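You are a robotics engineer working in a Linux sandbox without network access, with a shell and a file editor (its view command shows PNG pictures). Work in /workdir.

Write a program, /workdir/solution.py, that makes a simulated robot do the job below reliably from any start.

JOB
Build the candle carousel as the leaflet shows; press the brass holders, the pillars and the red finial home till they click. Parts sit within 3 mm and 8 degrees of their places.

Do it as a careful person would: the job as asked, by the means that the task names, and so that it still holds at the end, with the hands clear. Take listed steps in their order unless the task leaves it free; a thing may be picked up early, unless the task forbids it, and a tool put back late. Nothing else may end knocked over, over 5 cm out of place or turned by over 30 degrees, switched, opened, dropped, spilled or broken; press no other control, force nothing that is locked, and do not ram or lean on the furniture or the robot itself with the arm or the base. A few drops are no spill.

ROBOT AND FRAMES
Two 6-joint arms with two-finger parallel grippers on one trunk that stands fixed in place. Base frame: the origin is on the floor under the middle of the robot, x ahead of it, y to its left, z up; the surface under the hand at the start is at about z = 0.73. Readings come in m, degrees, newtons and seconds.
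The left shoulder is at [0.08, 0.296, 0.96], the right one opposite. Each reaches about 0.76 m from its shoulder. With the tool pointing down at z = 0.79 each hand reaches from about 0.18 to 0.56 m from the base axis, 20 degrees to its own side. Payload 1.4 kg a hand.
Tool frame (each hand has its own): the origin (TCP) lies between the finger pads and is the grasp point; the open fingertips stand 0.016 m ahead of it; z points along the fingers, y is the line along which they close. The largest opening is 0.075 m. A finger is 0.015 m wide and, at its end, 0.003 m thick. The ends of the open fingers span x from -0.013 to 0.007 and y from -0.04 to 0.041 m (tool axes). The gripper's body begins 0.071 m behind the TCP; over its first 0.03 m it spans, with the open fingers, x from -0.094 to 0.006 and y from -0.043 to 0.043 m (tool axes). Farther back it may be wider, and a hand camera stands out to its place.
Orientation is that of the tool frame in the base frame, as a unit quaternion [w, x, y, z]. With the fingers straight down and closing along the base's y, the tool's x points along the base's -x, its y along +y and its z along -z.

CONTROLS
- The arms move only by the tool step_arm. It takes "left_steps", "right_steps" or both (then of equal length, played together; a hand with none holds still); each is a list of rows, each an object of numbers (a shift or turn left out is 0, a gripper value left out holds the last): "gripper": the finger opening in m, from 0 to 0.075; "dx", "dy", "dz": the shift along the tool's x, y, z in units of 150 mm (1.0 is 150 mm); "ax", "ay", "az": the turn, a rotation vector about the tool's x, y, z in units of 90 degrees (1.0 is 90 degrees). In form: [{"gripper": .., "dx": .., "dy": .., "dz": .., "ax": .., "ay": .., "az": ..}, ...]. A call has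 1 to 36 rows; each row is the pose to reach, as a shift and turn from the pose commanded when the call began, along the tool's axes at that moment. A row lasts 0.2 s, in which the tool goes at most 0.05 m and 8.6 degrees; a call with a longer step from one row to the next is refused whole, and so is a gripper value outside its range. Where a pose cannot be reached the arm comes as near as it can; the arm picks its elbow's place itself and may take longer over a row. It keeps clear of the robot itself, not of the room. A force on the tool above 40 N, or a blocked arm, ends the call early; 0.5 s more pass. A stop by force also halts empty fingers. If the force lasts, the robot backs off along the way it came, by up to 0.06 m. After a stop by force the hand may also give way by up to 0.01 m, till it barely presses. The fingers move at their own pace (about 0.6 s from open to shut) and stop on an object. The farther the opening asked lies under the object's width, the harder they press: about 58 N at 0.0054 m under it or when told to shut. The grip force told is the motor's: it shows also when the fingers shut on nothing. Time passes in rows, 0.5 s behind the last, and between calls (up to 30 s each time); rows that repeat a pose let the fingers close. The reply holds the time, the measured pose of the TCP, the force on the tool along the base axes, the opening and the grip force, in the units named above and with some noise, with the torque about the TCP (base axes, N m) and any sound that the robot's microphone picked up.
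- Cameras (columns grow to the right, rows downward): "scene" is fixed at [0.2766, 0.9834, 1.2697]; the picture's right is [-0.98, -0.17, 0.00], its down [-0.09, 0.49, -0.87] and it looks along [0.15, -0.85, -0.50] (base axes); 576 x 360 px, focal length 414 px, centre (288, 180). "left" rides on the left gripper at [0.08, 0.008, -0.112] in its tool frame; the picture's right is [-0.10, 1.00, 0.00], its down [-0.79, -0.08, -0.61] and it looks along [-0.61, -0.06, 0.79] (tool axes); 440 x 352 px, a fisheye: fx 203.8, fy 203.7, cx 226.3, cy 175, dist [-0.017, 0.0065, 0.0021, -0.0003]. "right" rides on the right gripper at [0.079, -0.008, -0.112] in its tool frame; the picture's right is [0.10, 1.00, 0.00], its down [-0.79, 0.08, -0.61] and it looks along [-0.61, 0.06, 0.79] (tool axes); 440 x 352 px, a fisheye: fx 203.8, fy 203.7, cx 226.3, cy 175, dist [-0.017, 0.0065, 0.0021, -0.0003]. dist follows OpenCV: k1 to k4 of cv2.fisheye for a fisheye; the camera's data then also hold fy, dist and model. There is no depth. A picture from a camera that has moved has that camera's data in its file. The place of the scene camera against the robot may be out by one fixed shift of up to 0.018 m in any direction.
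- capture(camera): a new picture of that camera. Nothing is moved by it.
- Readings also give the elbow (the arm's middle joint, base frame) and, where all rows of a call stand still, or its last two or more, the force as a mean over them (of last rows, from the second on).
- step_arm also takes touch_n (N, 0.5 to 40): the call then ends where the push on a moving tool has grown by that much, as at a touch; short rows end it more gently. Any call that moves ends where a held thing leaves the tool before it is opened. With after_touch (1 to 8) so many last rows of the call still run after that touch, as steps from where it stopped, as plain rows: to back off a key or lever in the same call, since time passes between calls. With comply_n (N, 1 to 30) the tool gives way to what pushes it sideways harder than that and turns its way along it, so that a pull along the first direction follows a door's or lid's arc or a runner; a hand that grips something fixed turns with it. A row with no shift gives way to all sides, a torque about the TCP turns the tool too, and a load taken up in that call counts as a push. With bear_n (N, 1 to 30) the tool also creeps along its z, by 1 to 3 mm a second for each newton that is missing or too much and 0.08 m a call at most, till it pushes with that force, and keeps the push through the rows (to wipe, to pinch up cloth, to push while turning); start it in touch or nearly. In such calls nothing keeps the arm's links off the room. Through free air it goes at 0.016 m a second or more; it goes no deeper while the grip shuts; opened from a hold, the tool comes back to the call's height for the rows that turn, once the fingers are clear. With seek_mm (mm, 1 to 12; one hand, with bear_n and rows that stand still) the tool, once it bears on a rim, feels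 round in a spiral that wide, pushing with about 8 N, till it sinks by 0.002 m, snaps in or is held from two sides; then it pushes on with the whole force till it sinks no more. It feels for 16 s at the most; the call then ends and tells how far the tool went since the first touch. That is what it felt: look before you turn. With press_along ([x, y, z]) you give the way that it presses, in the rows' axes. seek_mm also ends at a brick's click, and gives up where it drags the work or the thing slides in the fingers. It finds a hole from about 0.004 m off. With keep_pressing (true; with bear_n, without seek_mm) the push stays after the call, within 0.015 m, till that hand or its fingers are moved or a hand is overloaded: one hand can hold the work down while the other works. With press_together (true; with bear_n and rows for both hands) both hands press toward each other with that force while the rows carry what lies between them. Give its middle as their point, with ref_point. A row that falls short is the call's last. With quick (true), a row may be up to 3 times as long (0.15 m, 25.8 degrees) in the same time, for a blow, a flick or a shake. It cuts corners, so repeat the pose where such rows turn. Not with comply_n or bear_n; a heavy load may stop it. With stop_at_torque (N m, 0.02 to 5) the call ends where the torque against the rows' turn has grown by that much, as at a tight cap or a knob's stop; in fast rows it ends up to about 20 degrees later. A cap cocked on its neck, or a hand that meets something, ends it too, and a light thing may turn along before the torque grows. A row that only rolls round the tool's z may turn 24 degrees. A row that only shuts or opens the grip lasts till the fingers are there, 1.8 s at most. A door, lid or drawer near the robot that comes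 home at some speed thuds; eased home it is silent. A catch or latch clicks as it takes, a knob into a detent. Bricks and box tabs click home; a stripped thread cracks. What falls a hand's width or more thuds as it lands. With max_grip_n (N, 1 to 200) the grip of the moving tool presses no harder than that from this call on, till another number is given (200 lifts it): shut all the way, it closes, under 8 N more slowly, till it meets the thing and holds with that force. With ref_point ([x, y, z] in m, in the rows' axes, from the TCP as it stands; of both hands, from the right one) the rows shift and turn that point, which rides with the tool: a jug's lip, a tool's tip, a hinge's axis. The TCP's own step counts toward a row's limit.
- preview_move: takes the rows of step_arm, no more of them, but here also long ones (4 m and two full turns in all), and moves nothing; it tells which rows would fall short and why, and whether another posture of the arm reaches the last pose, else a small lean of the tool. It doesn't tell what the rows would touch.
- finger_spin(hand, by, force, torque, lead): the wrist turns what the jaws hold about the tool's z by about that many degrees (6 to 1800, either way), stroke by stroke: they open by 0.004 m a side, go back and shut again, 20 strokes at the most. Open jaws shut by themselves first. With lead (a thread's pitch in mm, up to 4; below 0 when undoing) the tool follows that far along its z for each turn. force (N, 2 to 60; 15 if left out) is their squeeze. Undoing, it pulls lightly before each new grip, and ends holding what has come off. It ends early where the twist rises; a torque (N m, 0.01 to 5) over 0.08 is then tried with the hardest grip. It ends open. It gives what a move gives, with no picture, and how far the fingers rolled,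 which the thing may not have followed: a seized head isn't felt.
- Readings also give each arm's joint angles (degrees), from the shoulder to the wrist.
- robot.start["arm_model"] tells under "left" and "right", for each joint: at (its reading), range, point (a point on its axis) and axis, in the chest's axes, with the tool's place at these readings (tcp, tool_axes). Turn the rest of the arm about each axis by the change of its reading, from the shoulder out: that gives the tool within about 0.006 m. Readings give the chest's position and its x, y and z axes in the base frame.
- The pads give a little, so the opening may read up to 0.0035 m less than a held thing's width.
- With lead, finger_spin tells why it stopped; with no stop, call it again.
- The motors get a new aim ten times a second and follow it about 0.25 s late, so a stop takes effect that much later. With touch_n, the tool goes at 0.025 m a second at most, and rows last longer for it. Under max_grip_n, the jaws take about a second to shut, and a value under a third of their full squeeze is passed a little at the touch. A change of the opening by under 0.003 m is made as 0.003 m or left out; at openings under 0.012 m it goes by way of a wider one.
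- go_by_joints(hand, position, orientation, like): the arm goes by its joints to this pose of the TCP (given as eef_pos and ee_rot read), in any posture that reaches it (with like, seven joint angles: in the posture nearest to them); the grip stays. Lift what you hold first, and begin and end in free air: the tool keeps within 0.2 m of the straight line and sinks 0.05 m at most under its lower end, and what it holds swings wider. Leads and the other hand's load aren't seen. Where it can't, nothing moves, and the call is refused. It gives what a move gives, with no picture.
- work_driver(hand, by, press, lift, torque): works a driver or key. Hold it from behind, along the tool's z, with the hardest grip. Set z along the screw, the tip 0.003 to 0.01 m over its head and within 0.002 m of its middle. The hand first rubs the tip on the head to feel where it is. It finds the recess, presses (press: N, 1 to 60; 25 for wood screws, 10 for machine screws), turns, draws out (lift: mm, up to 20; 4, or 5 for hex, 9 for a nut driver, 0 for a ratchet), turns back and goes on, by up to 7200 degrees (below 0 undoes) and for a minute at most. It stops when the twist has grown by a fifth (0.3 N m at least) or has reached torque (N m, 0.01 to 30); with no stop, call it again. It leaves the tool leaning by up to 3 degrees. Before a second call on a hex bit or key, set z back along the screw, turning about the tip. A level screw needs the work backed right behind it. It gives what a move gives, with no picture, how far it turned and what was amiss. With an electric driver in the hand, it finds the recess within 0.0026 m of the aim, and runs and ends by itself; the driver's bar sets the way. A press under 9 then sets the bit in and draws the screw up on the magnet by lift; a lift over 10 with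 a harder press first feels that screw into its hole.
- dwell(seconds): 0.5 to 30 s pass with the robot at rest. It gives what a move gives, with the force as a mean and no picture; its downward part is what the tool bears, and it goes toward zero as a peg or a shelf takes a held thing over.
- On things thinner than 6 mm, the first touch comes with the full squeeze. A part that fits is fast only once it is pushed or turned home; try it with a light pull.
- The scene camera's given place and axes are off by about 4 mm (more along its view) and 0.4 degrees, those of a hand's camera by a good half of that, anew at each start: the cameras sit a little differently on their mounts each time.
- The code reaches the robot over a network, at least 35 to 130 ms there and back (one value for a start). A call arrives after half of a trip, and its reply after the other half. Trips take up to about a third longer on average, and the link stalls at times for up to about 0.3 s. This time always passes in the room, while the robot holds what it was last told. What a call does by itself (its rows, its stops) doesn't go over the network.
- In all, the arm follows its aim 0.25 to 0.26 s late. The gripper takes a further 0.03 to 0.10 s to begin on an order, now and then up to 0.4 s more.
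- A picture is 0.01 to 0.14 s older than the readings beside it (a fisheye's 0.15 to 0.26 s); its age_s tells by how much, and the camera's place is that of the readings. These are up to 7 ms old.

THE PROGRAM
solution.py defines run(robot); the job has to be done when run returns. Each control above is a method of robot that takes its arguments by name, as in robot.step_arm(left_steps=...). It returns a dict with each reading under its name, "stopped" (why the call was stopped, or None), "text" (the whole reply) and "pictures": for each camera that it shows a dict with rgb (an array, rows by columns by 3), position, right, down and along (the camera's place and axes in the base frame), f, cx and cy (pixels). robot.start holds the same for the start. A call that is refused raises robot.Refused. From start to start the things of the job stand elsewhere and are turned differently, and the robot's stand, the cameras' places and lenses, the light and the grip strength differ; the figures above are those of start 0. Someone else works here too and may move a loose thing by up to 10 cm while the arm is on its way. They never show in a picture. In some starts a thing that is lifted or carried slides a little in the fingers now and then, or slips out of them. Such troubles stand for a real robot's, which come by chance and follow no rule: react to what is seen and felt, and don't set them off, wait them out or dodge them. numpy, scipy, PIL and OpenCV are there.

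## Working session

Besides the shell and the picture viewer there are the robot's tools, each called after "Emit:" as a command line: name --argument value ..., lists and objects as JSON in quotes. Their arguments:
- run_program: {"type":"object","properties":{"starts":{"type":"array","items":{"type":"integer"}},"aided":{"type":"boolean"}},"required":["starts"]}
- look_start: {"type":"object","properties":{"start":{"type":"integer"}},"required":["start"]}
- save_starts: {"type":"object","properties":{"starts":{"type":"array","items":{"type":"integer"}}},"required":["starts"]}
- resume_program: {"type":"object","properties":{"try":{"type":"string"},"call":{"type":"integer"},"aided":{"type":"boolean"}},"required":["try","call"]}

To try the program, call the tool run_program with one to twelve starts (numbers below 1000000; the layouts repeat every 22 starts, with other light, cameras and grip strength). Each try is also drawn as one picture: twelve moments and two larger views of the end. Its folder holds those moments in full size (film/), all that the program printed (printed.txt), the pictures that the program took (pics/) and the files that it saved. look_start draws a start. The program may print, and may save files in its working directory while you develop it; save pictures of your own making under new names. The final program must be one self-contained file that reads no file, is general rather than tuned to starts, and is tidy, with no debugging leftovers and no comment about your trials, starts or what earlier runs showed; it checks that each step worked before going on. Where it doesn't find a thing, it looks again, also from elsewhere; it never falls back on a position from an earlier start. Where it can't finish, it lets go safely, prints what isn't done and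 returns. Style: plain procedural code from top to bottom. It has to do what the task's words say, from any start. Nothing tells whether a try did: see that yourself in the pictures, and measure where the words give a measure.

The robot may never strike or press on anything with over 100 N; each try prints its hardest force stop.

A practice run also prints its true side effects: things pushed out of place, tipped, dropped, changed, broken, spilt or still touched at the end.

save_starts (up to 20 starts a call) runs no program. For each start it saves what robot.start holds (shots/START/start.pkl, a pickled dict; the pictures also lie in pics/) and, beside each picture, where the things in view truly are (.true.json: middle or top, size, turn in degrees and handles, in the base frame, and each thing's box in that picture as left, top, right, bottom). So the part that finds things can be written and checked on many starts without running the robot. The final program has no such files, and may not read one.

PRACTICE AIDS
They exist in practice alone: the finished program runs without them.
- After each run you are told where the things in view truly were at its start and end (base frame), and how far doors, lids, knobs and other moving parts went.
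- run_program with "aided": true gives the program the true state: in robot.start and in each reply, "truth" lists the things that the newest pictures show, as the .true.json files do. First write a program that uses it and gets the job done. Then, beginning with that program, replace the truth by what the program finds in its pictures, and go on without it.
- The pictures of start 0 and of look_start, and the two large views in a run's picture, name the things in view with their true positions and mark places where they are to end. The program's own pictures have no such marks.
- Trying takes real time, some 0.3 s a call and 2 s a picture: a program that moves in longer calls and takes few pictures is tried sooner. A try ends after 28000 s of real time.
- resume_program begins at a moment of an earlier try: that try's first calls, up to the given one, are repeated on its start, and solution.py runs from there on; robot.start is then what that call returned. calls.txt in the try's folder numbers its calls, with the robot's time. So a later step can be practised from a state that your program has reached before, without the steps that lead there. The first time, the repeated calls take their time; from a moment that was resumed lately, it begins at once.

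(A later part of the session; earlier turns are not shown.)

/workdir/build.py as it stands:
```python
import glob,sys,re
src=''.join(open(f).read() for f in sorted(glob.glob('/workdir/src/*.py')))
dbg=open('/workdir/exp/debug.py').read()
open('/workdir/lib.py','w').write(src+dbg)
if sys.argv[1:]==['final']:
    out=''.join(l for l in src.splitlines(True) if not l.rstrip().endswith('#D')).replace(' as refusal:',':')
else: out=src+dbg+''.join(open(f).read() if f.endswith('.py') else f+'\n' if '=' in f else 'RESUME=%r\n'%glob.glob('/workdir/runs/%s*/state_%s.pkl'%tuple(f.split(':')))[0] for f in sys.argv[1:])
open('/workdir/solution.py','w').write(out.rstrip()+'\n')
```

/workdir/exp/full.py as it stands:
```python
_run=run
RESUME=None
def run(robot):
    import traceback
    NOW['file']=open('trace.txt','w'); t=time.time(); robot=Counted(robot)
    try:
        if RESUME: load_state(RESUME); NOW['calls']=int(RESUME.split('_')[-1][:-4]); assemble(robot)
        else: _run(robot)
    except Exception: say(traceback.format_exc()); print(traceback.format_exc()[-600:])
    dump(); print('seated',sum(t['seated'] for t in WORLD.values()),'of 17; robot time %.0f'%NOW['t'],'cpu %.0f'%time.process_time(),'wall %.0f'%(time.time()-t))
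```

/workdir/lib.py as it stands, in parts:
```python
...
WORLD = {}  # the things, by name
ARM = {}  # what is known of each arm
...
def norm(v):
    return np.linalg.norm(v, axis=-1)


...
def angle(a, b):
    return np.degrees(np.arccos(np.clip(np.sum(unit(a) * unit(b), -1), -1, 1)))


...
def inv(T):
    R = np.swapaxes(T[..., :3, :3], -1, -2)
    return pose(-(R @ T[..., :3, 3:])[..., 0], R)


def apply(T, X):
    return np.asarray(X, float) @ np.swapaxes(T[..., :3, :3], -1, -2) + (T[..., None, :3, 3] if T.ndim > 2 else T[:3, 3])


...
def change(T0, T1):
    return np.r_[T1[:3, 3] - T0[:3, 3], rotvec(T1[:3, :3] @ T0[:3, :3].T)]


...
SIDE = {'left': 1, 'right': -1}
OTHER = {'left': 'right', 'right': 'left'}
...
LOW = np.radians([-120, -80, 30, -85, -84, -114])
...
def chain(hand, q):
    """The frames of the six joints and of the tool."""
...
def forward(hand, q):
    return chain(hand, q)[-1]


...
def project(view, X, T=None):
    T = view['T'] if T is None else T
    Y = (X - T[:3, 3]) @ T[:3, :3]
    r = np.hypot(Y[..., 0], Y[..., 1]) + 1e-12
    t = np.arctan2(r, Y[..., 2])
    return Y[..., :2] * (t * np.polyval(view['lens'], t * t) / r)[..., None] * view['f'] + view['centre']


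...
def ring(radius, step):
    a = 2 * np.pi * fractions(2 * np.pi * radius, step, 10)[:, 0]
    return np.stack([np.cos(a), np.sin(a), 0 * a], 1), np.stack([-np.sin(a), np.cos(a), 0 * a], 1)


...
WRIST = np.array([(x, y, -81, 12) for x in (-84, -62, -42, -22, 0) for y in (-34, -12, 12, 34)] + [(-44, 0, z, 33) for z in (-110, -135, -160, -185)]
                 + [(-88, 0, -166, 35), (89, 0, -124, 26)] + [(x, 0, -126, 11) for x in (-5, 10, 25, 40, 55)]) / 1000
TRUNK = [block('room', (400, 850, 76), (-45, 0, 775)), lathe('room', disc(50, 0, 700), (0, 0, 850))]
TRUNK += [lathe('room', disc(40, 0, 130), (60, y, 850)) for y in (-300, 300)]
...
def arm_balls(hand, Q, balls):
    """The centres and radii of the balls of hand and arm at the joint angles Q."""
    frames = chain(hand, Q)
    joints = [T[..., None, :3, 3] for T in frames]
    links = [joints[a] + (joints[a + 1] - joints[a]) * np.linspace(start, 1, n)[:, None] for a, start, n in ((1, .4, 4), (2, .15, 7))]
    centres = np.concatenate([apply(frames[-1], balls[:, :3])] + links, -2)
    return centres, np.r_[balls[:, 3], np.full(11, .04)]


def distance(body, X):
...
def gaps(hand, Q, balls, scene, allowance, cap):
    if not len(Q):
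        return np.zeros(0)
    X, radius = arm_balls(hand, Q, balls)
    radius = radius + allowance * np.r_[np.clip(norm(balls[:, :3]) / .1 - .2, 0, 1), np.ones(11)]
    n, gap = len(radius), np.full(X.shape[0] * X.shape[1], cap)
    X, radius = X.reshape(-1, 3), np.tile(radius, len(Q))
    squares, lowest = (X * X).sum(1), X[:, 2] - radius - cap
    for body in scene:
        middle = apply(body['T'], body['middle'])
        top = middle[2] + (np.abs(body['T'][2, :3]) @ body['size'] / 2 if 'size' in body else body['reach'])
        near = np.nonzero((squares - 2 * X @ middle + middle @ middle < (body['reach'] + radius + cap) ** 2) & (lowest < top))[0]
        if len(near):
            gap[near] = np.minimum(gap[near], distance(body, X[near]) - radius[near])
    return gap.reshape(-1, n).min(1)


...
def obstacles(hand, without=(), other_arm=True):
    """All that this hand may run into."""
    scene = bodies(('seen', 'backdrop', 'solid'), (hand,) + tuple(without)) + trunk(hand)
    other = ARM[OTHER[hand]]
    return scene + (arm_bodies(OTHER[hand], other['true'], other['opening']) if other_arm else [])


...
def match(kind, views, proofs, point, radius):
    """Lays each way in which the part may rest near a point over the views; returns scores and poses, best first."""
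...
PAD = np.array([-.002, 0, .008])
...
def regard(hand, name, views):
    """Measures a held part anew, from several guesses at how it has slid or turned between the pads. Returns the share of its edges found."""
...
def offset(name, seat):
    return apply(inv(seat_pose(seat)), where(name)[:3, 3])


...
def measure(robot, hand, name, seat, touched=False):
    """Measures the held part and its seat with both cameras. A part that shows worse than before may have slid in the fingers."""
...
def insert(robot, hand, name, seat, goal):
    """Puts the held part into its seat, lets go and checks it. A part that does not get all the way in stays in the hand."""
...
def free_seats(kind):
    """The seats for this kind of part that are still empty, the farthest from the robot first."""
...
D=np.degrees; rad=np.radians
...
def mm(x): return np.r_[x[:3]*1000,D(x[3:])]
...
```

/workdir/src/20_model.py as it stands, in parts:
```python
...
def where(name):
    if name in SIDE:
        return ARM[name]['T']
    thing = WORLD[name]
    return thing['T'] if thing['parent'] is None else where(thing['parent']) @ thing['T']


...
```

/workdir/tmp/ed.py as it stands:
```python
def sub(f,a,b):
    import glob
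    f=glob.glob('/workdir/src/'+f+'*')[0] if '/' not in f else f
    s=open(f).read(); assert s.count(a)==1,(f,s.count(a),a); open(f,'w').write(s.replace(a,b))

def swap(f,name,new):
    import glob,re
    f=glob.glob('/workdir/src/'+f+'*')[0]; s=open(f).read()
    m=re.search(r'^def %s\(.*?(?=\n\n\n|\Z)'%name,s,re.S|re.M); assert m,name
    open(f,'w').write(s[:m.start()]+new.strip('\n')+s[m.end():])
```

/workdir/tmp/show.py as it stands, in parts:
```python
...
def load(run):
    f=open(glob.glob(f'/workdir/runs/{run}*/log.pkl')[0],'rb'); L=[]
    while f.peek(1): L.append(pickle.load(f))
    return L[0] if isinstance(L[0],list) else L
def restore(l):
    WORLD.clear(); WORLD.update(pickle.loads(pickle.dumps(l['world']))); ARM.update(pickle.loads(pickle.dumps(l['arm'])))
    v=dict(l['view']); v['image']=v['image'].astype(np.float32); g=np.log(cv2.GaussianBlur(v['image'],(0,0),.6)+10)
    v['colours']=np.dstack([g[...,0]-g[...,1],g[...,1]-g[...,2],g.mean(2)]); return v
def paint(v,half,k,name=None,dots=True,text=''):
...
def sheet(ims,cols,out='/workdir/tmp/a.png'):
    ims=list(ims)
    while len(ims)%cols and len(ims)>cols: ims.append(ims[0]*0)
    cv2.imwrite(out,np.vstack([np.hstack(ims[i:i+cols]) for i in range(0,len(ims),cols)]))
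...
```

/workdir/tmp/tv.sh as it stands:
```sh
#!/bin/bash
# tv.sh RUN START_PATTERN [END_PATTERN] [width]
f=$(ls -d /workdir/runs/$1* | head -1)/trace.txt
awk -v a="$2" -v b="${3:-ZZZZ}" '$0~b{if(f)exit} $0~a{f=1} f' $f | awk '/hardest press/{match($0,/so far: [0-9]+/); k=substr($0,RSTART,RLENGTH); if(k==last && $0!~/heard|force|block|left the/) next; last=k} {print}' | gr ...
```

```bash
cd /workdir
cat > tmp/near.py <<'EOF'
"near.py RUN t0 t1 logidx: nearest obstacles to the arm's rear balls during moves"
import sys,pickle,glob; sys.path.insert(0,'/workdir/tmp')
from show import *
np.set_printoptions(precision=3,suppress=True,linewidth=200)
run,t0,t1,idx=sys.argv[1],float(sys.argv[2]),float(sys.argv[3]),int(sys.argv[4])
L=load(run); M=pickle.load(open(glob.glob(f'/workdir/runs/{run}*/moves.pkl')[0],'rb')); restore(L[idx])
print('kit',where('kit')[:3,3])
for m in M:
    if t0<=m['t']<=t1:
        h=m['hand']; off=ARM[h]['true']-ARM[h]['q']; sc=obstacles(h); best=[]
        for i,q in enumerate(np.vstack([m['Q'],m['q1']])):
            X,r=arm_balls(h,q+off,WRIST); d=np.array([distance(b,X)-r for b in sc])[:,20:]; a,b=np.unravel_index(d.argmin(),d.shape)
            best.append((d.min()*1000,i,sc[a].get('names',['robot'])[0],sc[a]['colour'],a,b+20,X[b+20]))
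        print('%.0f'%m['t'],h,m['tags'][:3],np.degrees(m['q1']).round(),len(m['Q']),min(best,key=lambda x:x[0]),'end',best[-1][0].round(),best[-1][2:])
EOF
python tmp/near.py 030_start66 1120 1178 146; python tmp/near.py 030_start69 2140 2157 292; python tmp/near.py 029_start52 1745 1764 233; python tmp/near.py 030_start85 135 150 13
```

```text
kit [0.492 0.167 0.742]
1135 left ['drive', 'go', 'lay_down'] [-22.  13. 135.  28.  10.  86.] 36 (np.float64(27.17475701457656), 20, 'turntable', 'steel', np.int64(25), np.int64(25), array([0.449, 0.163, 0.96 ])) end 43.0 ('robot', 'room', np.int64(38), np.int64(31), array([0.128, 0.296, 1.063]))
1136 left ['drive', 'go', 'lay_down'] [-22.  13. 136.  27.  10.  87.] 1 (np.float64(43.14983149517639), 1, 'robot', 'room', np.int64(38), np.int64(31), array([0.127, 0.297, 1.063])) end 43.0 ('robot', 'room', np.int64(38), np.int64(31), array([0.127, 0.297, 1.063]))
1147 left ['drive', 'glide', 'lay_down'] [-27.  15. 134.  28.   3.  82.] 36 (np.float64(42.00251307175403), 35, 'robot', 'room', np.int64(38), np.int64(31), array([0.131, 0.29 , 1.062])) end 42.0 ('robot', 'room', np.int64(38), np.int64(31), array([0.129, 0.291, 1.062]))
1154 left ['drive', 'glide', 'lay_down'] [-39.  27. 126.  33. -17.  68.] 36 (np.float64(38.88957536677853), 35, 'robot', 'room', np.int64(38), np.int64(31), array([0.141, 0.268, 1.053])) end 39.0 ('robot', 'room', np.int64(38), np.int64(31), array([0.14 , 0.269, 1.054]))
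1162 left ['drive', 'glide', 'lay_down'] [-47.  45. 113.  46. -31.  53.] 36 (np.float64(34.22699592955024), 35, 'candle 0', 'red', np.int64(16), np.int64(24), array([0.289, 0.04 , 0.843])) end 37.0 ('candle 0', 'red', np.int64(16), np.int64(24), array([0.291, 0.041, 0.848]))
1170 left ['drive', 'glide', 'lay_down'] [-50.  52. 106.  56. -36.  47.] 36 (np.float64(21.13039408795498), 35, 'candle 0', 'red', np.int64(16), np.int64(24), array([0.287, 0.03 , 0.811])) end 22.0 ('candle 0', 'red', np.int64(16), np.int64(24), array([0.289, 0.028, 0.828]))
1173 left ['drive', 'glide', 'lay_down'] [-50.  52. 105.  57. -37.  46.] 13 (np.float64(20.88686100558406), 12, 'candle 0', 'red', np.int64(16), np.int64(24), array([0.286, 0.029, 0.807])) end 21.0 ('candle 0', 'red', np.int64(16), np.int64(24), array([0.289, 0.027, 0.827]))
1174 left ['nudge', 'settle', 'lay_down'] [-50.  52. 105.  57. -37.  47.] 3 (np.float64(19.24236666174705), 1, 'candle 0', 'red', np.int64(16), np.int64(24), array([0.288, 0.028, 0.806])) end 21.0 ('candle 0', 'red', np.int64(16), np.int64(24), array([0.29 , 0.027, 0.827]))
1176 left ['nudge', 'settle', 'lay_down'] [-50.  52. 105.  56. -37.  47.] 3 (np.float64(18.95839433977177), 1, 'candle 0', 'red', np.int64(16), np.int64(24), array([0.288, 0.028, 0.806])) end 20.0 ('candle 0', 'red', np.int64(16), np.int64(24), array([0.29 , 0.027, 0.827]))
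1177 left ['grip', 'let_go', 'lay_down'] [-50.  52. 105.  58. -37.  47.] 5 (np.float64(18.892631083689984), 0, 'candle 0', 'red', np.int64(16), np.int64(24), array([0.292, 0.026, 0.828])) end 22.0 ('candle 0', 'red', np.int64(16), np.int64(24), array([0.289, 0.029, 0.828]))
kit [0.587 0.079 0.742]
2141 right ['grip', 'take', 'advance'] [ 5. 50. 84. 43. -2. 41.] 5 (np.float64(37.46637557174428), 0, 'robot', 'room', np.int64(38), np.int64(31), array([ 0.166, -0.314,  1.028])) end 37.0 ('robot', 'room', np.int64(38), np.int64(31), array([ 0.167, -0.314,  1.027]))
2144 right ['drive', 'glide', 'take'] [ 5. 46. 82. 50. -2. 41.] 11 (np.float64(37.31580217456373), 6, 'robot', 'room', np.int64(38), np.int64(31), array([ 0.16 , -0.314,  1.034])) end 37.0 ('robot', 'room', np.int64(38), np.int64(31), array([ 0.162, -0.314,  1.033]))
2150 right ['drive', 'go', 'lay_down'] [39. 56. 65. 56. -1. 82.] 18 (np.float64(37.356910121007395), 0, 'robot', 'room', np.int64(38), np.int64(31), array([ 0.163, -0.312,  1.031])) end 38.0 ('robot', 'room', np.int64(38), np.int64(31), array([ 0.152, -0.254,  1.018]))
2155 right ['drive', 'glide', 'lay_down'] [38. 58. 66. 52. -3. 81.] 11 (np.float64(38.23771634610659), 0, 'robot', 'room', np.int64(38), np.int64(31), array([ 0.154, -0.254,  1.016])) end 38.0 ('robot', 'room', np.int64(38), np.int64(31), array([ 0.155, -0.254,  1.015]))
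2156 right ['nudge', 'settle', 'lay_down'] [38. 58. 67. 50. -3. 81.] 3 (np.float64(38.32111293545871), 3, 'robot', 'room', np.int64(38), np.int64(31), array([ 0.155, -0.254,  1.016])) end 38.0 ('robot', 'room', np.int64(38), np.int64(31), array([ 0.155, -0.254,  1.016]))
kit [0.571 0.089 0.742]
1750 left ['drive', 'go', 'lay_down'] [-7. 23. 62. 80. 45. 57.] 36 (np.float64(-84.31080829843116), 24, 'kit', 'room', np.int64(5), np.int64(41), array([0.29 , 0.455, 1.406])) end 32.0 ('kit', 'room', np.int64(5), np.int64(41), array([0.403, 0.295, 1.29 ]))
1755 left ['drive', 'go', 'lay_down'] [-23.  44.  89.  51.  -1.  81.] 26 (np.float64(25.73144300735916), 25, 'fan', 'rack', np.int64(23), np.int64(20), array([0.44 , 0.162, 0.893])) end 32.0 ('fan', 'rack', np.int64(23), np.int64(20), array([0.434, 0.166, 0.898]))
1760 left ['drive', 'glide', 'lay_down'] [-23.  46.  90.  46.  -1.  81.] 11 (np.float64(25.10484645478642), 10, 'fan', 'rack', np.int64(23), np.int64(24), array([0.425, 0.127, 0.925])) end 29.0 ('fan', 'rack', np.int64(23), np.int64(24), array([0.425, 0.126, 0.936]))
1761 left ['nudge', 'settle', 'lay_down'] [-23.  47.  90.  46.  -1.  81.] 3 (np.float64(21.336621585563773), 1, 'fan', 'rack', np.int64(23), np.int64(24), array([0.427, 0.126, 0.916])) end 28.0 ('fan', 'rack', np.int64(23), np.int64(24), array([0.425, 0.125, 0.934]))
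1762 left ['nudge', 'settle', 'lay_down'] [-23.  46.  91.  46.  -0.  81.] 3 (np.float64(28.336095953651164), 0, 'fan', 'rack', np.int64(23), np.int64(24), array([0.426, 0.126, 0.937])) end 30.0 ('fan', 'rack', np.int64(23), np.int64(24), array([0.424, 0.127, 0.933]))
1764 left ['grip', 'let_go', 'lay_down'] [-23.  46.  91.  46.  -0.  81.] 5 (np.float64(29.26758778914923), 5, 'fan', 'rack', np.int64(23), np.int64(24), array([0.424, 0.127, 0.934])) end 29.0 ('fan', 'rack', np.int64(23), np.int64(24), array([0.424, 0.127, 0.934]))
kit [ 0.587 -0.006  0.742]
136 left ['push', 'press', 'insert'] [-21.  55.  78.  -0.   1.  -3.] 9 (np.float64(-2.2686004492980456), 8, 'kit', 'rack', np.int64(6), np.int64(25), array([0.451, 0.13 , 0.772])) end 36.0 ('base', 'base', np.int64(13), np.int64(25), array([0.498, 0.111, 0.811]))
137 left ['relax', 'push', 'press'] [-21.  54.  78.  -0.   1.  -3.] 3 (np.float64(13.441870290487154), 0, 'kit', 'rack', np.int64(6), np.int64(25), array([0.468, 0.123, 0.786])) end 38.0 ('robot', 'room', np.int64(39), np.int64(31), array([0.191, 0.239, 1.02 ]))
140 left ['push', 'press', 'insert'] [-21.  55.  78.  -0.   1.  -3.] 9 (np.float64(-13.113626201616787), 6, 'kit', 'mat', np.int64(0), np.int64(25), array([0.445, 0.133, 0.755])) end 34.0 ('base', 'base', np.int64(13), np.int64(25), array([0.495, 0.111, 0.806]))
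141 left ['relax', 'push', 'press'] [-21.  54.  78.  -1.   1.  -3.] 3 (np.float64(-3.2172541556276), 0, 'kit', 'rack', np.int64(6), np.int64(25), array([0.447, 0.131, 0.772])) end 38.0 ('robot', 'room', np.int64(39), np.int64(31), array([0.191, 0.238, 1.02 ]))
144 left ['push', 'press', 'insert'] [-21.  56.  78.  -1.   1.  -3.] 10 (np.float64(-27.221784412785965), 7, 'kit', 'mat', np.int64(0), np.int64(25), array([0.415, 0.144, 0.741])) end 31.0 ('base', 'base', np.int64(13), np.int64(25), array([0.494, 0.111, 0.8  ]))
145 left ['relax', 'push', 'press'] [-21.  55.  78.  -1.   0.  -3.] 3 (np.float64(-9.964816397687377), 0, 'kit', 'rack', np.int64(6), np.int64(25), array([0.425, 0.14 , 0.759])) end 36.0 ('base', 'base', np.int64(13), np.int64(25), array([0.5  , 0.11 , 0.812]))
148 left ['push', 'press', 'insert'] [-21.  55.  79.  -2.   0.  -3.] 10 (np.float64(-40.62615894638516), 9, 'kit', 'table', np.int64(1), np.int64(20), array([0.485, 0.123, 0.722])) end 32.0 ('base', 'base', np.int64(13), np.int64(25), array([0.496, 0.111, 0.804]))
```

```bash
cd /workdir && ls runs/030_start66/film | head -20; cat runs/030_start66/calls.txt | sed -n '625,642p' | cut -c1-150; ls shots/0/pics; cat shots/0/pics/000_scene.json | head -40
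```

```text
00_0s.png
01_66s.png
02_129s.png
03_222s.png
04_351s.png
05_541s.png
06_828s.png
07_1019s.png
08_1262s.png
09_1556s.png
10_1915s.png
11_2339s.png
625 1127.5 s preview_move
626 1135.3 s step_arm
627 1136.0 s step_arm
628 1137.1 s dwell
629 1137.2 s capture
630 1146.7 s step_arm
631 1154.5 s step_arm
632 1162.2 s step_arm
633 1170.0 s step_arm
634 1173.2 s step_arm
635 1174.4 s step_arm
636 1175.5 s step_arm
637 1177.1 s step_arm
638 1179.7 s step_arm
639 1180.8 s dwell
640 1180.8 s capture
641 1182.1 s preview_move
642 1184.9 s step_arm
000_left.json
000_left.png
000_left.true.json
000_right.json
000_right.png
000_right.true.json
000_scene.json
000_scene.png
000_scene.true.json
{"position": [0.2766, 0.9834, 1.2697], "right": [-0.9848, -0.1735, 0.0], "down": [-0.0869, 0.4936, -0.8654], "along": [0.1501, -0.8522, -0.5012], "f": 414.0, "cx": 288.0, "cy": 180.0, "age_s": 0.092}
```

```bash
cd /workdir/tmp && cat > w1.py <<'EOF'
import sys; sys.path.insert(0,'/workdir/tmp')
from show import *
c=[]
for run in ('030_start66','030_start70','030_start77','030_start85','030_start69'):
    L=load(run)
    for i,l in enumerate(L):
        v=l['view']; o=OTHER[v['hand']]; ARM.update(l['arm']); F=chain(o,ARM[o]['true']); w=F[4][:3,3]
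        y=apply(inv(v['T']),w); 
        if angle(y,np.array([0,-.15,1]))<33 and .15<norm(y)<.4 and abs(np.degrees(ARM[o]['true'][5]))>45: c.append((run,i,l,norm(y)))
print(len(c)); ims=[]
for run,i,l,d in c[::max(len(c)//6,1)][:6]:
    v=restore(l); o=OTHER[v['hand']]; k=3; im=cv2.resize(v['image'].astype(np.uint8)[...,::-1],None,fx=k,fy=k,interpolation=cv2.INTER_CUBIC); im=np.uint8(255*(im/255)**.55)
    F=chain(o,ARM[o]['true']); X,r=arm_balls(o,ARM[o]['true'],WRIST)
    def ball(x,r,col):
        across=np.linalg.svd((x-v['T'][:3,3])[None])[2][1:]; P=project(v,x+r*ring(1,.2)[0][:,:2]@across); cv2.polylines(im,[np.int32(P*k)],True,col,1)
    for j,(x,rr) in enumerate(zip(X,r)):
        if rr>.02: ball(x,rr,(0,0,255) if j==24 else (255,255,0))
    ball(apply(F[4],(-.055,0,0)),.035,(0,255,0))
    u=project(v,F[4][:3,3]); im=cv2.getRectSubPix(im,(450,450),tuple(u*k))[::-1,::-1].copy(); cv2.putText(im,'%s %d q56 %s'%(run,i,np.degrees(ARM[o]['true'][3:]).round()),(3,12),0,.45,(0,255,255),1); ims.append(im)
sheet(ims,3)
EOF
python w1.py
```

```text
103
```

View /workdir/tmp/a.png

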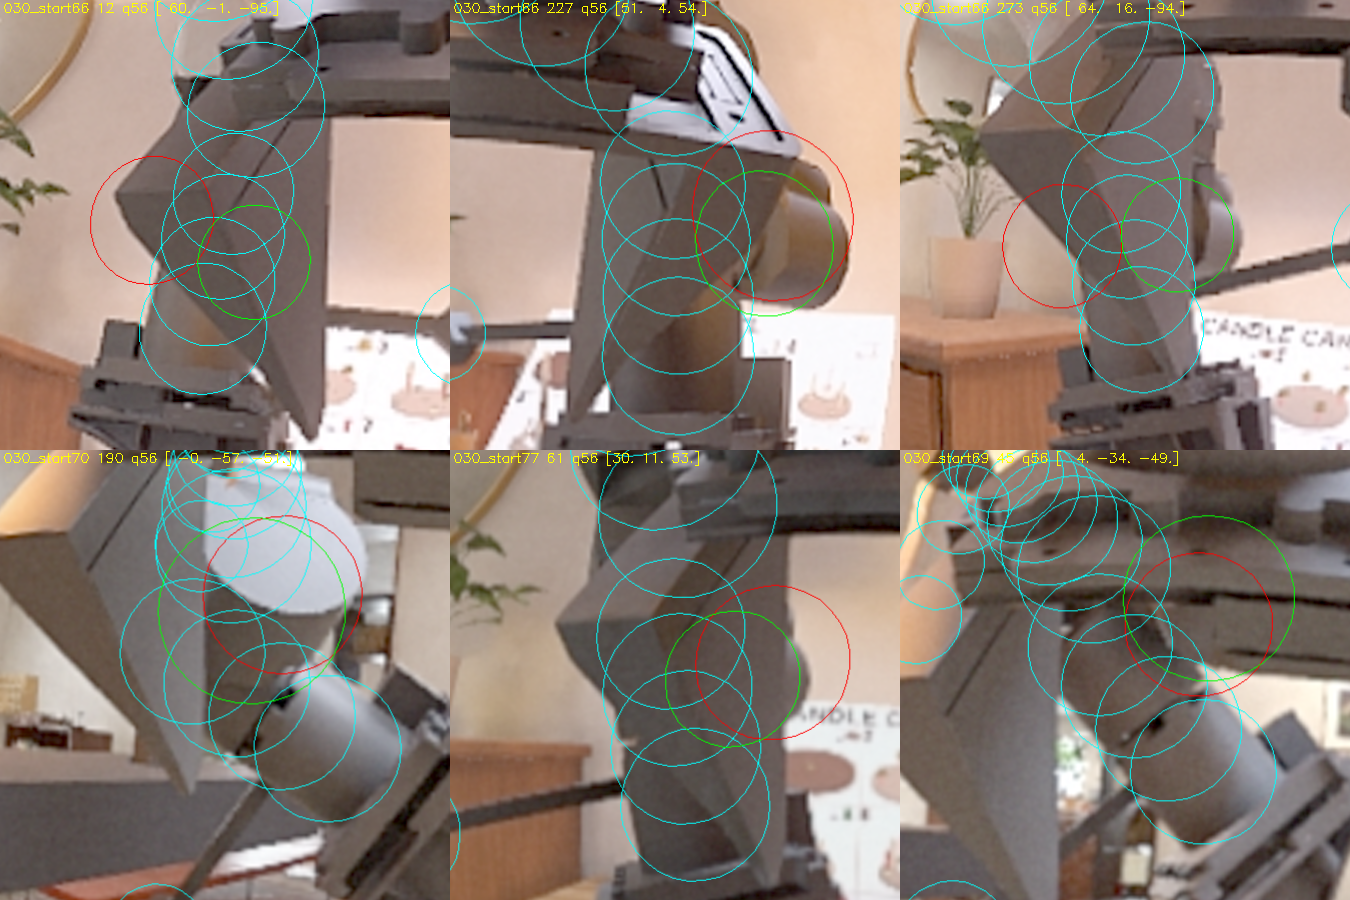

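```bash
cd /workdir && python - <<'EOF'
import sys; sys.path.insert(0,'tmp')
from ed import *
sub('40',"""                 + [(-88, 0, -166, 35), (89, 0, -124, 26)] + [(x, 0, -126, 11) for x in (-5, 10, 25, 40, 55)]) / 1000
""","""                 + [(89, 0, -124, 26)] + [(x, 0, -126, 11) for x in (-5, 10, 25, 40, 55)]) / 1000
MOTOR = np.array([(-40, 0, 74), (-64, 0, 74), (-40, 0, 36)]) / 1000  # on the link before the wrist
""")
sub('40',"""    centres = np.concatenate([apply(frames[-1], balls[:, :3])] + links, -2)
    return centres, np.r_[balls[:, 3], np.full(11, .04)]""","""    centres = np.concatenate([apply(frames[-1], balls[:, :3]), apply(frames[3], MOTOR)] + links, -2)
    return centres, np.r_[balls[:, 3], np.full(3, .036), np.full(11, .04)]""")
sub('40',"np.ones(11)]","np.ones(14)]")
EOF
python build.py exp/full.py && python tmp/near.py 030_start66 1170 1175 146 | cut -c1-260; python tmp/near.py 030_start69 2150 2157 292| cut -c1-260; python tmp/near.py 029_start52 1756 1764 233| cut -c1-260
cat > tmp/st.py <<'EOF'
import sys,pickle,glob; sys.path.insert(0,'/workdir/tmp')
from show import *
np.set_printoptions(precision=3,suppress=True,linewidth=200)
run,t0,t1=sys.argv[1],float(sys.argv[2]),float(sys.argv[3])
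for h in SIDE: ARM[h]=dict(error=np.zeros(20))
for m in pickle.load(open(glob.glob(f'/workdir/runs/{run}*/moves.pkl')[0],'rb')):
    if t0<=m['t']<=t1: print('%.0f'%m['t'],m['hand'],m['tags'],np.degrees(m['q1']).round(),forward(m['hand'],m['q1'])[:3,3])
EOF
python tmp/st.py 030_start69 1120 1175;  awk -F/ '$1>=1120 && $1<=1175' runs/030_start69/trace.txt | grep -v "audit\|hardest" | tr -s ' ' | cut -c1-200; python tmp/st.py 030_start66 1558 1600; python tmp/guard.py | tail -3
```

```text
kit [0.492 0.167 0.742]
1170 left ['drive', 'glide', 'lay_down'] [-50.  52. 106.  56. -36.  47.] 36 (np.float64(-22.028454172634166), 35, 'candle 0', 'red', np.int64(16), np.int64(31), array([0.329, 0.017, 0.806])) end -17.0 ('candle 0', 'red', np.int64(16), np.int64(31), array([0.33
1173 left ['drive', 'glide', 'lay_down'] [-50.  52. 105.  57. -37.  46.] 13 (np.float64(-22.12815737255779), 12, 'candle 0', 'red', np.int64(16), np.int64(31), array([0.328, 0.016, 0.802])) end -18.0 ('candle 0', 'red', np.int64(16), np.int64(31), array([0.333
1174 left ['nudge', 'settle', 'lay_down'] [-50.  52. 105.  57. -37.  47.] 3 (np.float64(-24.800257718109147), 1, 'candle 0', 'red', np.int64(16), np.int64(31), array([0.332, 0.016, 0.802])) end -18.0 ('candle 0', 'red', np.int64(16), np.int64(31), array([0.333
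kit [0.587 0.079 0.742]
2150 right ['drive', 'go', 'lay_down'] [39. 56. 65. 56. -1. 82.] 18 (np.float64(-0.12145366131182528), 17, 'fan', 'rack', np.int64(22), np.int64(31), array([0.502, 0.006, 0.938])) end 17.0 ('fan', 'rack', np.int64(22), np.int64(31), array([0.504, 0.005, 0.957]
2155 right ['drive', 'glide', 'lay_down'] [38. 58. 66. 52. -3. 81.] 11 (np.float64(-13.16723266115076), 10, 'fan', 'rack', np.int64(22), np.int64(31), array([ 0.512, -0.007,  0.911])) end -2.0 ('fan', 'rack', np.int64(22), np.int64(31), array([ 0.511, -0.001, 
2156 right ['nudge', 'settle', 'lay_down'] [38. 58. 67. 50. -3. 81.] 3 (np.float64(-5.426969062283966), 1, 'fan', 'rack', np.int64(22), np.int64(31), array([ 0.508, -0.003,  0.929])) end -1.0 ('fan', 'rack', np.int64(22), np.int64(31), array([0.51 , 0.   , 0.9
kit [0.571 0.089 0.742]
1760 left ['drive', 'glide', 'lay_down'] [-23.  46.  90.  46.  -1.  81.] 11 (np.float64(-25.41754322842456), 8, 'fan', 'rack', np.int64(23), np.int64(31), array([0.491, 0.145, 0.918])) end -9.0 ('fan', 'rack', np.int64(23), np.int64(31), array([0.493, 0.142, 0
1761 left ['nudge', 'settle', 'lay_down'] [-23.  47.  90.  46.  -1.  81.] 3 (np.float64(-30.069774971724843), 1, 'fan', 'rack', np.int64(23), np.int64(31), array([0.496, 0.142, 0.915])) end -10.0 ('fan', 'rack', np.int64(23), np.int64(31), array([0.494, 0.142,
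1762 left ['nudge', 'settle', 'lay_down'] [-23.  46.  91.  46.  -0.  81.] 3 (np.float64(-16.90684331319285), 1, 'fan', 'rack', np.int64(23), np.int64(31), array([0.486, 0.146, 0.925])) end -12.0 ('fan', 'rack', np.int64(23), np.int64(31), array([0.492, 0.144, 
1764 left ['grip', 'let_go', 'lay_down'] [-23.  46.  91.  46.  -0.  81.] 5 (np.float64(-11.564721118445055), 5, 'fan', 'rack', np.int64(23), np.int64(31), array([0.492, 0.143, 0.933])) end -12.0 ('fan', 'rack', np.int64(23), np.int64(31), array([0.492, 0.143, 
1123 left ['drive', 'turn_spindle', '<genexpr>', 'bring_hole'] [-21.  26. 110. -16.  -0.   2.] [0.563 0.112 0.908]
1131 left ['drive', 'turn_spindle', '<genexpr>', 'bring_hole'] [-31.  38.  86.  15. -44. -43.] [0.564 0.104 0.897]
1139 left ['drive', 'turn_spindle', '<genexpr>', 'bring_hole'] [-33.  49.  65.  43. -52. -65.] [0.565 0.101 0.892]
1145 left ['drive', 'turn_spindle', '<genexpr>', 'bring_hole'] [-33.  52.  58.  50. -53. -71.] [0.566 0.101 0.892]
1147 left ['grip', 'turn_spindle', '<genexpr>', 'bring_hole'] [-33.  52.  58.  50. -53. -71.] [0.567 0.102 0.893]
1150 left ['drive', 'glide', 'turn_spindle', '<genexpr>'] [-38.  53.  48.  67. -54. -80.] [0.532 0.064 0.925]
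1152 left ['grip', 'turn_spindle', '<genexpr>', 'bring_hole'] [-38.  53.  48.  68. -54. -80.] [0.532 0.066 0.926]
1166 left ['drive', 'go', 'approach', 'take'] [-49.  33. 111. -11.  13.  17.] [ 0.373 -0.093  0.827]
1170 left ['drive', 'glide', 'take', 'advance'] [-49.  32. 112. -11.  14.  16.] [ 0.365 -0.092  0.823]
1174 left ['drive', 'glide', 'take', 'advance'] [-50.  41. 105. -13.  14.  15.] [ 0.376 -0.119  0.793]
1145/150 turned 115 miss [-0.5 1.5 0.1 0.9 0.2 0. ] F [-4.3 4.4 -0.3]
1152/151 look left fit 0.52 innov [-2.8 -0.7 -1.1 -0.2 0.2 0.1] base [ 1.2 0.2 -0. ]
1152/151 hole at -3
1152/151 FIR fir 2 [16. 27. 27.] cost 1.1
1152/151 plan fir 2 [-185. -234. 0.] t0 h-175 cost 1.1 left lean -14/0 at [-1. -0. 27.]
1152/151 no way for left [ 0.38 -0.15 0.82] leeway 19 gaps [ 15.27 -59.97]
1152/151 plan fir 2 [-185. -234. 0.] t0 h-175 cost 1.3 left lean 42/0 at [ 1. -2. 26.]
1152/151 preview [-57. 33. 111. -10. -12. -12.] 30 left hand would fall short: row 29, 30 (row 29: the arm would meet the other arm; short by 0.006 m and 4.0 degrees; no clear posture reaches the last
1152/151 preview [-57. 33. 111. -10. -12. -12.] 30 left hand would fall short: row 29, 30 (row 29: the arm would meet the other arm; short by 0.005 m and 1.0 degrees; no clear posture reaches the last
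1152/151 preview [-57. 33. 111. -10. -12. -12.] 29 left hand would fall short: row 23, 24, 25, 26, 27, 28, 29 (row 23: the arm would meet the other arm; short by 0.005 m and 1.0 degrees; no clear post
1152/151 no way for left [ 0.36 -0.12 0.81] leeway 54 gaps [15.27 18.85]
1152/151 plan fir 2 [-185. -234. 0.] t0 h-175 cost 1.6 left lean 42/0 at [-2. 1. 26.]
1166/152 examine fir 2 4 lead 0.84 t1:0.73+0.72 t0:0.73+0.72 t101:0.23+0.05 t93:0.20+0.04
1174/153 at fir 2 share 0.71 cover -0.07 [ 0.3 -1.6 -0.5 -0.3 0.1 -0. ] miss [ 1.11 2.72 -2.56]
1558 left ['drive', 'glide', 'let_go', 'leave'] [-12.  25.  98.  57. -13. -91.] [0.416 0.217 0.866]
1573 right ['drive', 'go', '<genexpr>', 'park'] [  5.  -1. 104.  80.   5.   1.] [ 0.273 -0.294  0.991]
1575 right ['drive', 'go', '<genexpr>', 'park'] [ -0.  -2. 106.  82.  -1.  -4.] [ 0.256 -0.302  0.99 ]
1583 left ['drive', 'go', 'approach', 'take'] [-41.  39.  74.  47. -13. -25.] [ 0.437 -0.002  0.889]
1587 left ['drive', 'go', 'approach', 'take'] [-62.  47.  73.  31.  -3.   0.] [ 0.315 -0.166  0.834]
1589 left ['drive', 'glide', 'take', 'advance'] [-63.  47.  72.  31.  -2.  -0.] [ 0.315 -0.176  0.844]
1593 left ['drive', 'glide', 'take', 'advance'] [-62.  54.  67.  28.  -3.  -1.] [ 0.326 -0.19   0.807]
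1596 left ['nudge', 'settle', 'take', 'advance'] [-62.  55.  67.  27.  -3.  -0.] [ 0.328 -0.192  0.807]
1597 left ['grip', 'take', 'advance', 'assemble'] [-62.  55.  67.  27.  -3.  -0.] [ 0.328 -0.192  0.807]
1598 left ['drive', 'glide', 'take', 'advance'] [-62.  55.  67.  27.  -3.  -0.] [ 0.328 -0.192  0.807]
[-36. -25. -12.  -3.  35.  37.]
[-39. -37. -35. -34. -33. -33. -31. -31. -28. -27. -27. -27. -27. -26. -26. -26. -26. -26. -25. -25. -25. -25. -25. -24. -24. -23. -23. -23. -22. -22. -22. -21. -21. -20. -20. -19. -19. -19. -19.
 -19. -19. -19. -18. -18. -18. -18. -18. -18. -18. -18. -18. -17. -17. -17. -17. -17. -17. -17. -16. -16.]
```

```bash
cd /workdir && tmp/tv.sh 030_start75 CROSSBAR "FAN fan" 150 | head -22 | cut -c1-150; python tmp/show.py 030_start75 3 70 3.2 $(grep -a "measure 0.4[19]" runs/030_start75/trace.txt | awk -F'[/ ]+' '$1>1700{print $2-2":crossbar", $2-1":crossbar"}' | head -3)
```

```text
1676/230 CROSSBAR crossbar [ 0 0 135] cost 3.2
1676/230 plan crossbar [ 118. -240. 12.] t0 h0 cost 3.2 right lean 48/0 at [ 0. -69. 6.]
1694/231 examine crossbar 1 lead 0.68 t0:0.58+0.21
1699/232 at crossbar share 0.48 cover -0.41 [-0.1 -0. 0.2 0.1 0.1 0.1] miss [ 1.49 0.9 -0.11]
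1705/233 examine crossbar 1 lead 0.91 t6:0.83+0.15 t0:0.36+-0.05 t0:0.34+-0.06 t14:0.48+-0.71
1705/233 held crossbar opening 23.5 share 0.83 moved [ 5.9 -0.2 4.2 0.4 6.4 -0.2] lean 55/-0 at [ 0. -70. 7.]
1705/233 carry crossbar cost 2.6 to seat
1720/235 examine crossbar 2 lead 0.62 t1:0.53+0.17 t1:0.51+0.16 t5:0.40+0.03 t5:0.40+0.03
1720/235 measure 0.49 off [ 6.2 -1.9 74.8] tilt [0.4 1.2] F [-0. 0. 0.] TT [0.9 2.8] yaw -4.7 open 23.5
1727/237 measure 0.49 off [ 4.5 7.2 62.7] tilt [0.5 0.2] F [-4. -2. -1.] TT [1.1 2.6] yaw -0.9 open 23.5
1736/237 aimed [ 0.4 -0. ] from 2.1
1741/237 pushed 2 N reads [ 3.7 6.6 48.1] F [-2. -1. 1.]
1743/239 examine crossbar 2 lead 0.55 t1:0.50+0.10 t2:0.48+0.08 t3:0.44+-0.00 t3:0.42+0.00
1743/239 examine crossbar 2 lead 0.52 t2:0.54+-0.05 t2:0.50+-0.03 t1:0.50+-0.03 t2:0.46+-0.01
1743/239 measure 0.41 off [26.8 -1. 49.1] tilt [-0.5 1.7] F [ 0. -0. -1.] TT [1.4 2.7] yaw -17.5 open 23.5
1765/241 measure 0.43 off [-65.3 -33. -40.8] tilt [12. 9.3] F [-1. -0. 0.] TT [0.9 2.6] yaw 4.7 open 23.5
1774/241 aimed [1.9 0.5] from 0.6
1780/241 pushed 2 N reads [ 6.6 4.1 37.1] F [1. 0. 1.]
1781/243 measure 0.45 off [ 9.5 1.8 39.4] tilt [ 4.9 -0.5] F [ 1. 1. -1.] TT [1.2 2.7] yaw -11.4 open 23.5
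1793/245 examine crossbar 2 lead 0.62 t20:0.44+0.36 t19:0.46+0.14 t19:0.49+0.03 t21:0.35+0.25
1793/245 measure 0.47 off [-84.8 -26.8 -40.6] tilt [19.9 0.9] F [1. 0. 3.] TT [0.9 2.6] yaw 22.8 open 23.5
1820/247 measure 0.55 off [ 5.7 14. 63.3] tilt [0.2 1. ] F [ 2. 2. -0.] TT [2.4 1.8] yaw -1.0 open 23.5
```

View /workdir/tmp/a.png

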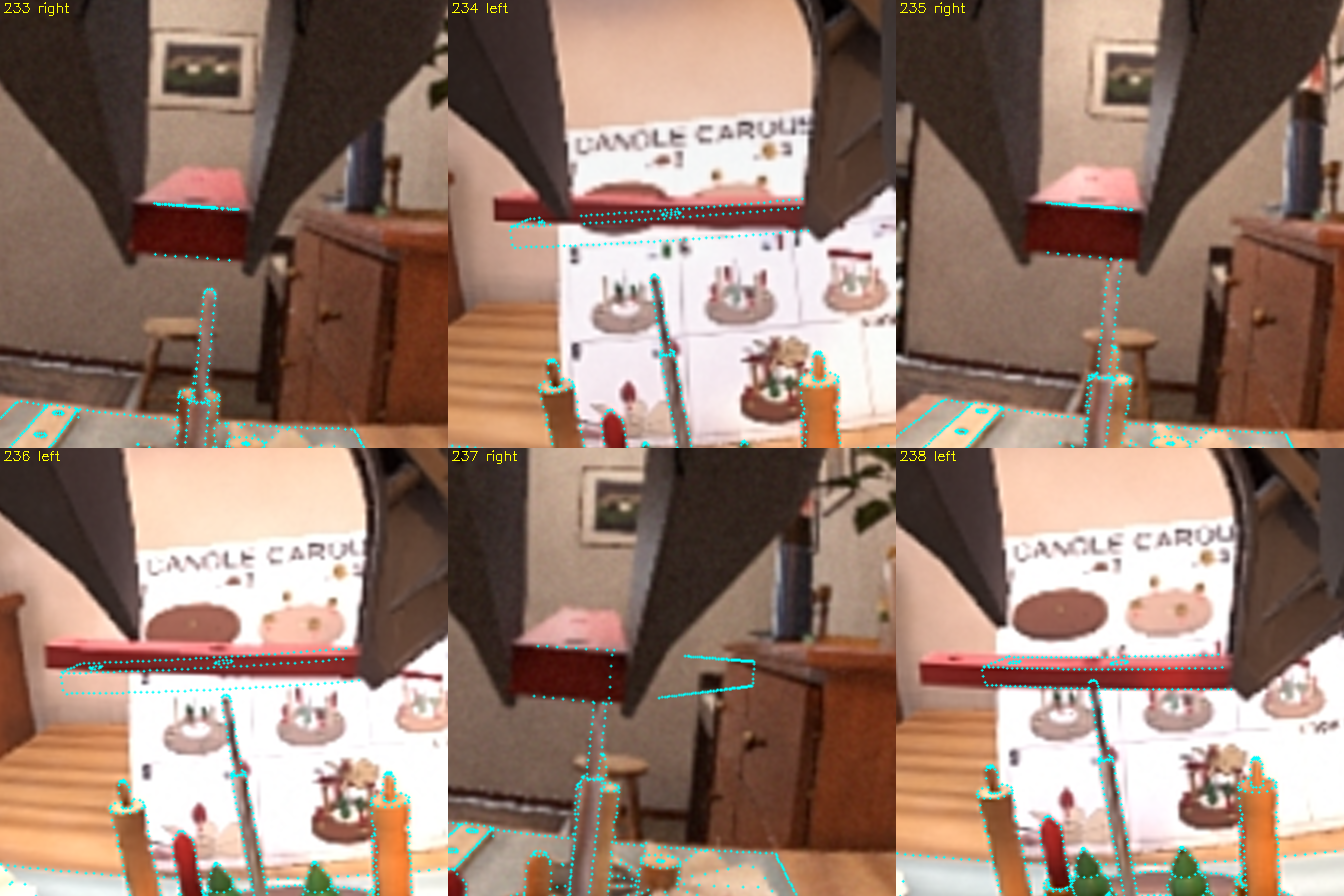

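```bash
cd /workdir && cp -r src tmp/src_ctx11a && cat > tmp/b1.py <<'EOF'
"b1.py RUN...: replays the crossbar's held fit and first measures from the planned hold"
import sys,re,glob; sys.path.insert(0,'/workdir/tmp')
from show import *
import lib
NOW['quiet']=True; ims=[]
for run in sys.argv[1:]:
    L=load(run); tr=open(glob.glob(f'/workdir/runs/{run}*/trace.txt')[0]).read().splitlines()
    k=[i for i,l in enumerate(tr) if 'held crossbar' in l]
    if not k: continue
    k=k[-1]; i=int(re.match(r' *\d+/(\d+)',tr[k]).group(1))-1
    restore(L[i-1]); T0=where('crossbar'); h=L[i]['tag']; G=inv(where(h))@T0
    v=restore(L[i]); old=WORLD['crossbar']['T']; G[1,3]=G[1,3]-apply(G,apply(inv(G),PAD)*[0,1,0]+[0,0,.005])[1]; WORLD['crossbar']['T']=G
    s=regard(h,'crossbar',[v]); G1=WORLD['crossbar']['T']; out='%s held %.2f moved %s (was %s)'%(run,s,mm(change(G,G1))[3:].round(1),mm(change(G,old))[3:].round(1))
    ms=[int(re.match(r' *\d+/(\d+)',l).group(1)) for l in tr[k:] if ' measure ' in l and 'yaw' in l][:5]
    for n in ms:
        views=[restore(L[n-2]),restore(L[n-1])]; was=WORLD['crossbar']['T']; WORLD['crossbar'].update(T=G1,share=s if n!=ms[0] else 1); it=iter(views)
        lib.look=lambda *a,**k: next(it)
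        measure(None,h,'crossbar',free_seats('crossbar')[0],True); G1=WORLD['crossbar']['T']; s=WORLD['crossbar']['share']
        out+=' | %.2f z%.1f p%.1f y%.1f'%(s,offset('crossbar',free_seats('crossbar')[0])[2]*1000,mm(change(G,G1))[4],D(np.arcsin(G1[1,1])))
    ims+=[paint(v,65,2.5,'crossbar',True,run) for v in views]
    print(out,flush=True)
sheet(ims,4)
EOF
python build.py exp/full.py; time python tmp/b1.py 030_start75 030_start82 030_start66 030_start70 030_start74 030_start78
```

```text
030_start75 held 0.83 moved [0.1 6.8 0.3] (was [0.1 6.8 0.2]) | 0.49 z74.8 p6.7 y-6.1 | 0.47 z62.7 p6.7 y-7.5 | 0.41 z49.3 p6.7 y-11.8 | 0.41 z-37.7 p5.8 y-13.1 | 0.45 z41.8 p3.5 y-16.4
030_start82 held 0.85 moved [ 1.8  3.3 -1.7] (was [ 0.8  8.  -1. ]) | 0.86 z74.7 p3.3 y-1.6 | 0.79 z58.5 p3.3 y-2.1 | 0.78 z33.3 p3.3 y-1.8 | 0.80 z19.8 p3.3 y-1.6 | 0.82 z16.5 p3.3 y-1.8
030_start66 held 0.62 moved [-0.3 -0.6 -0.2] (was [-0.4 -0.8 -0.2]) | 0.60 z84.7 p-0.6 y0.2 | 0.66 z60.7 p-0.6 y0.2 | 0.63 z51.2 p-0.7 y0.2 | 0.68 z28.3 p-0.8 y0.3 | 0.63 z18.3 p-0.8 y0.2
030_start70 held 0.61 moved [-0.   0.1  0.6] (was [-0.   0.1  0.6]) | 0.68 z77.6 p0.1 y-0.3 | 0.68 z58.4 p0.2 y-0.3 | 0.66 z48.0 p0.1 y-0.4 | 0.67 z20.1 p0.2 y-0.2 | 0.71 z15.5 p-0.0 y-0.3
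030_start74 held 0.74 moved [ 1.   0.5 -0. ] (was [ 1.1  0.5 -0.1]) | 0.64 z79.6 p0.4 y-0.5 | 0.64 z64.6 p0.5 y-0.6 | 0.61 z42.3 p0.5 y-0.5 | 0.63 z21.4 p0.8 y-0.6 | 0.63 z15.1 p0.4 y-0.3
030_start78 held 0.34 moved [-3.3 11.5 -5.4] (was [-3.7 11.6 -5. ]) | 0.67 z98.3 p-0.3 y-0.5 | 0.69 z60.8 p-0.1 y-0.3 | 0.64 z39.3 p0.1 y-0.0 | 0.66 z19.0 p0.3 y-0.2 | 0.64 z15.3 p0.0 y-0.2
real	0m37.502s
user	1m2.731s
sys	0m0.894s
```

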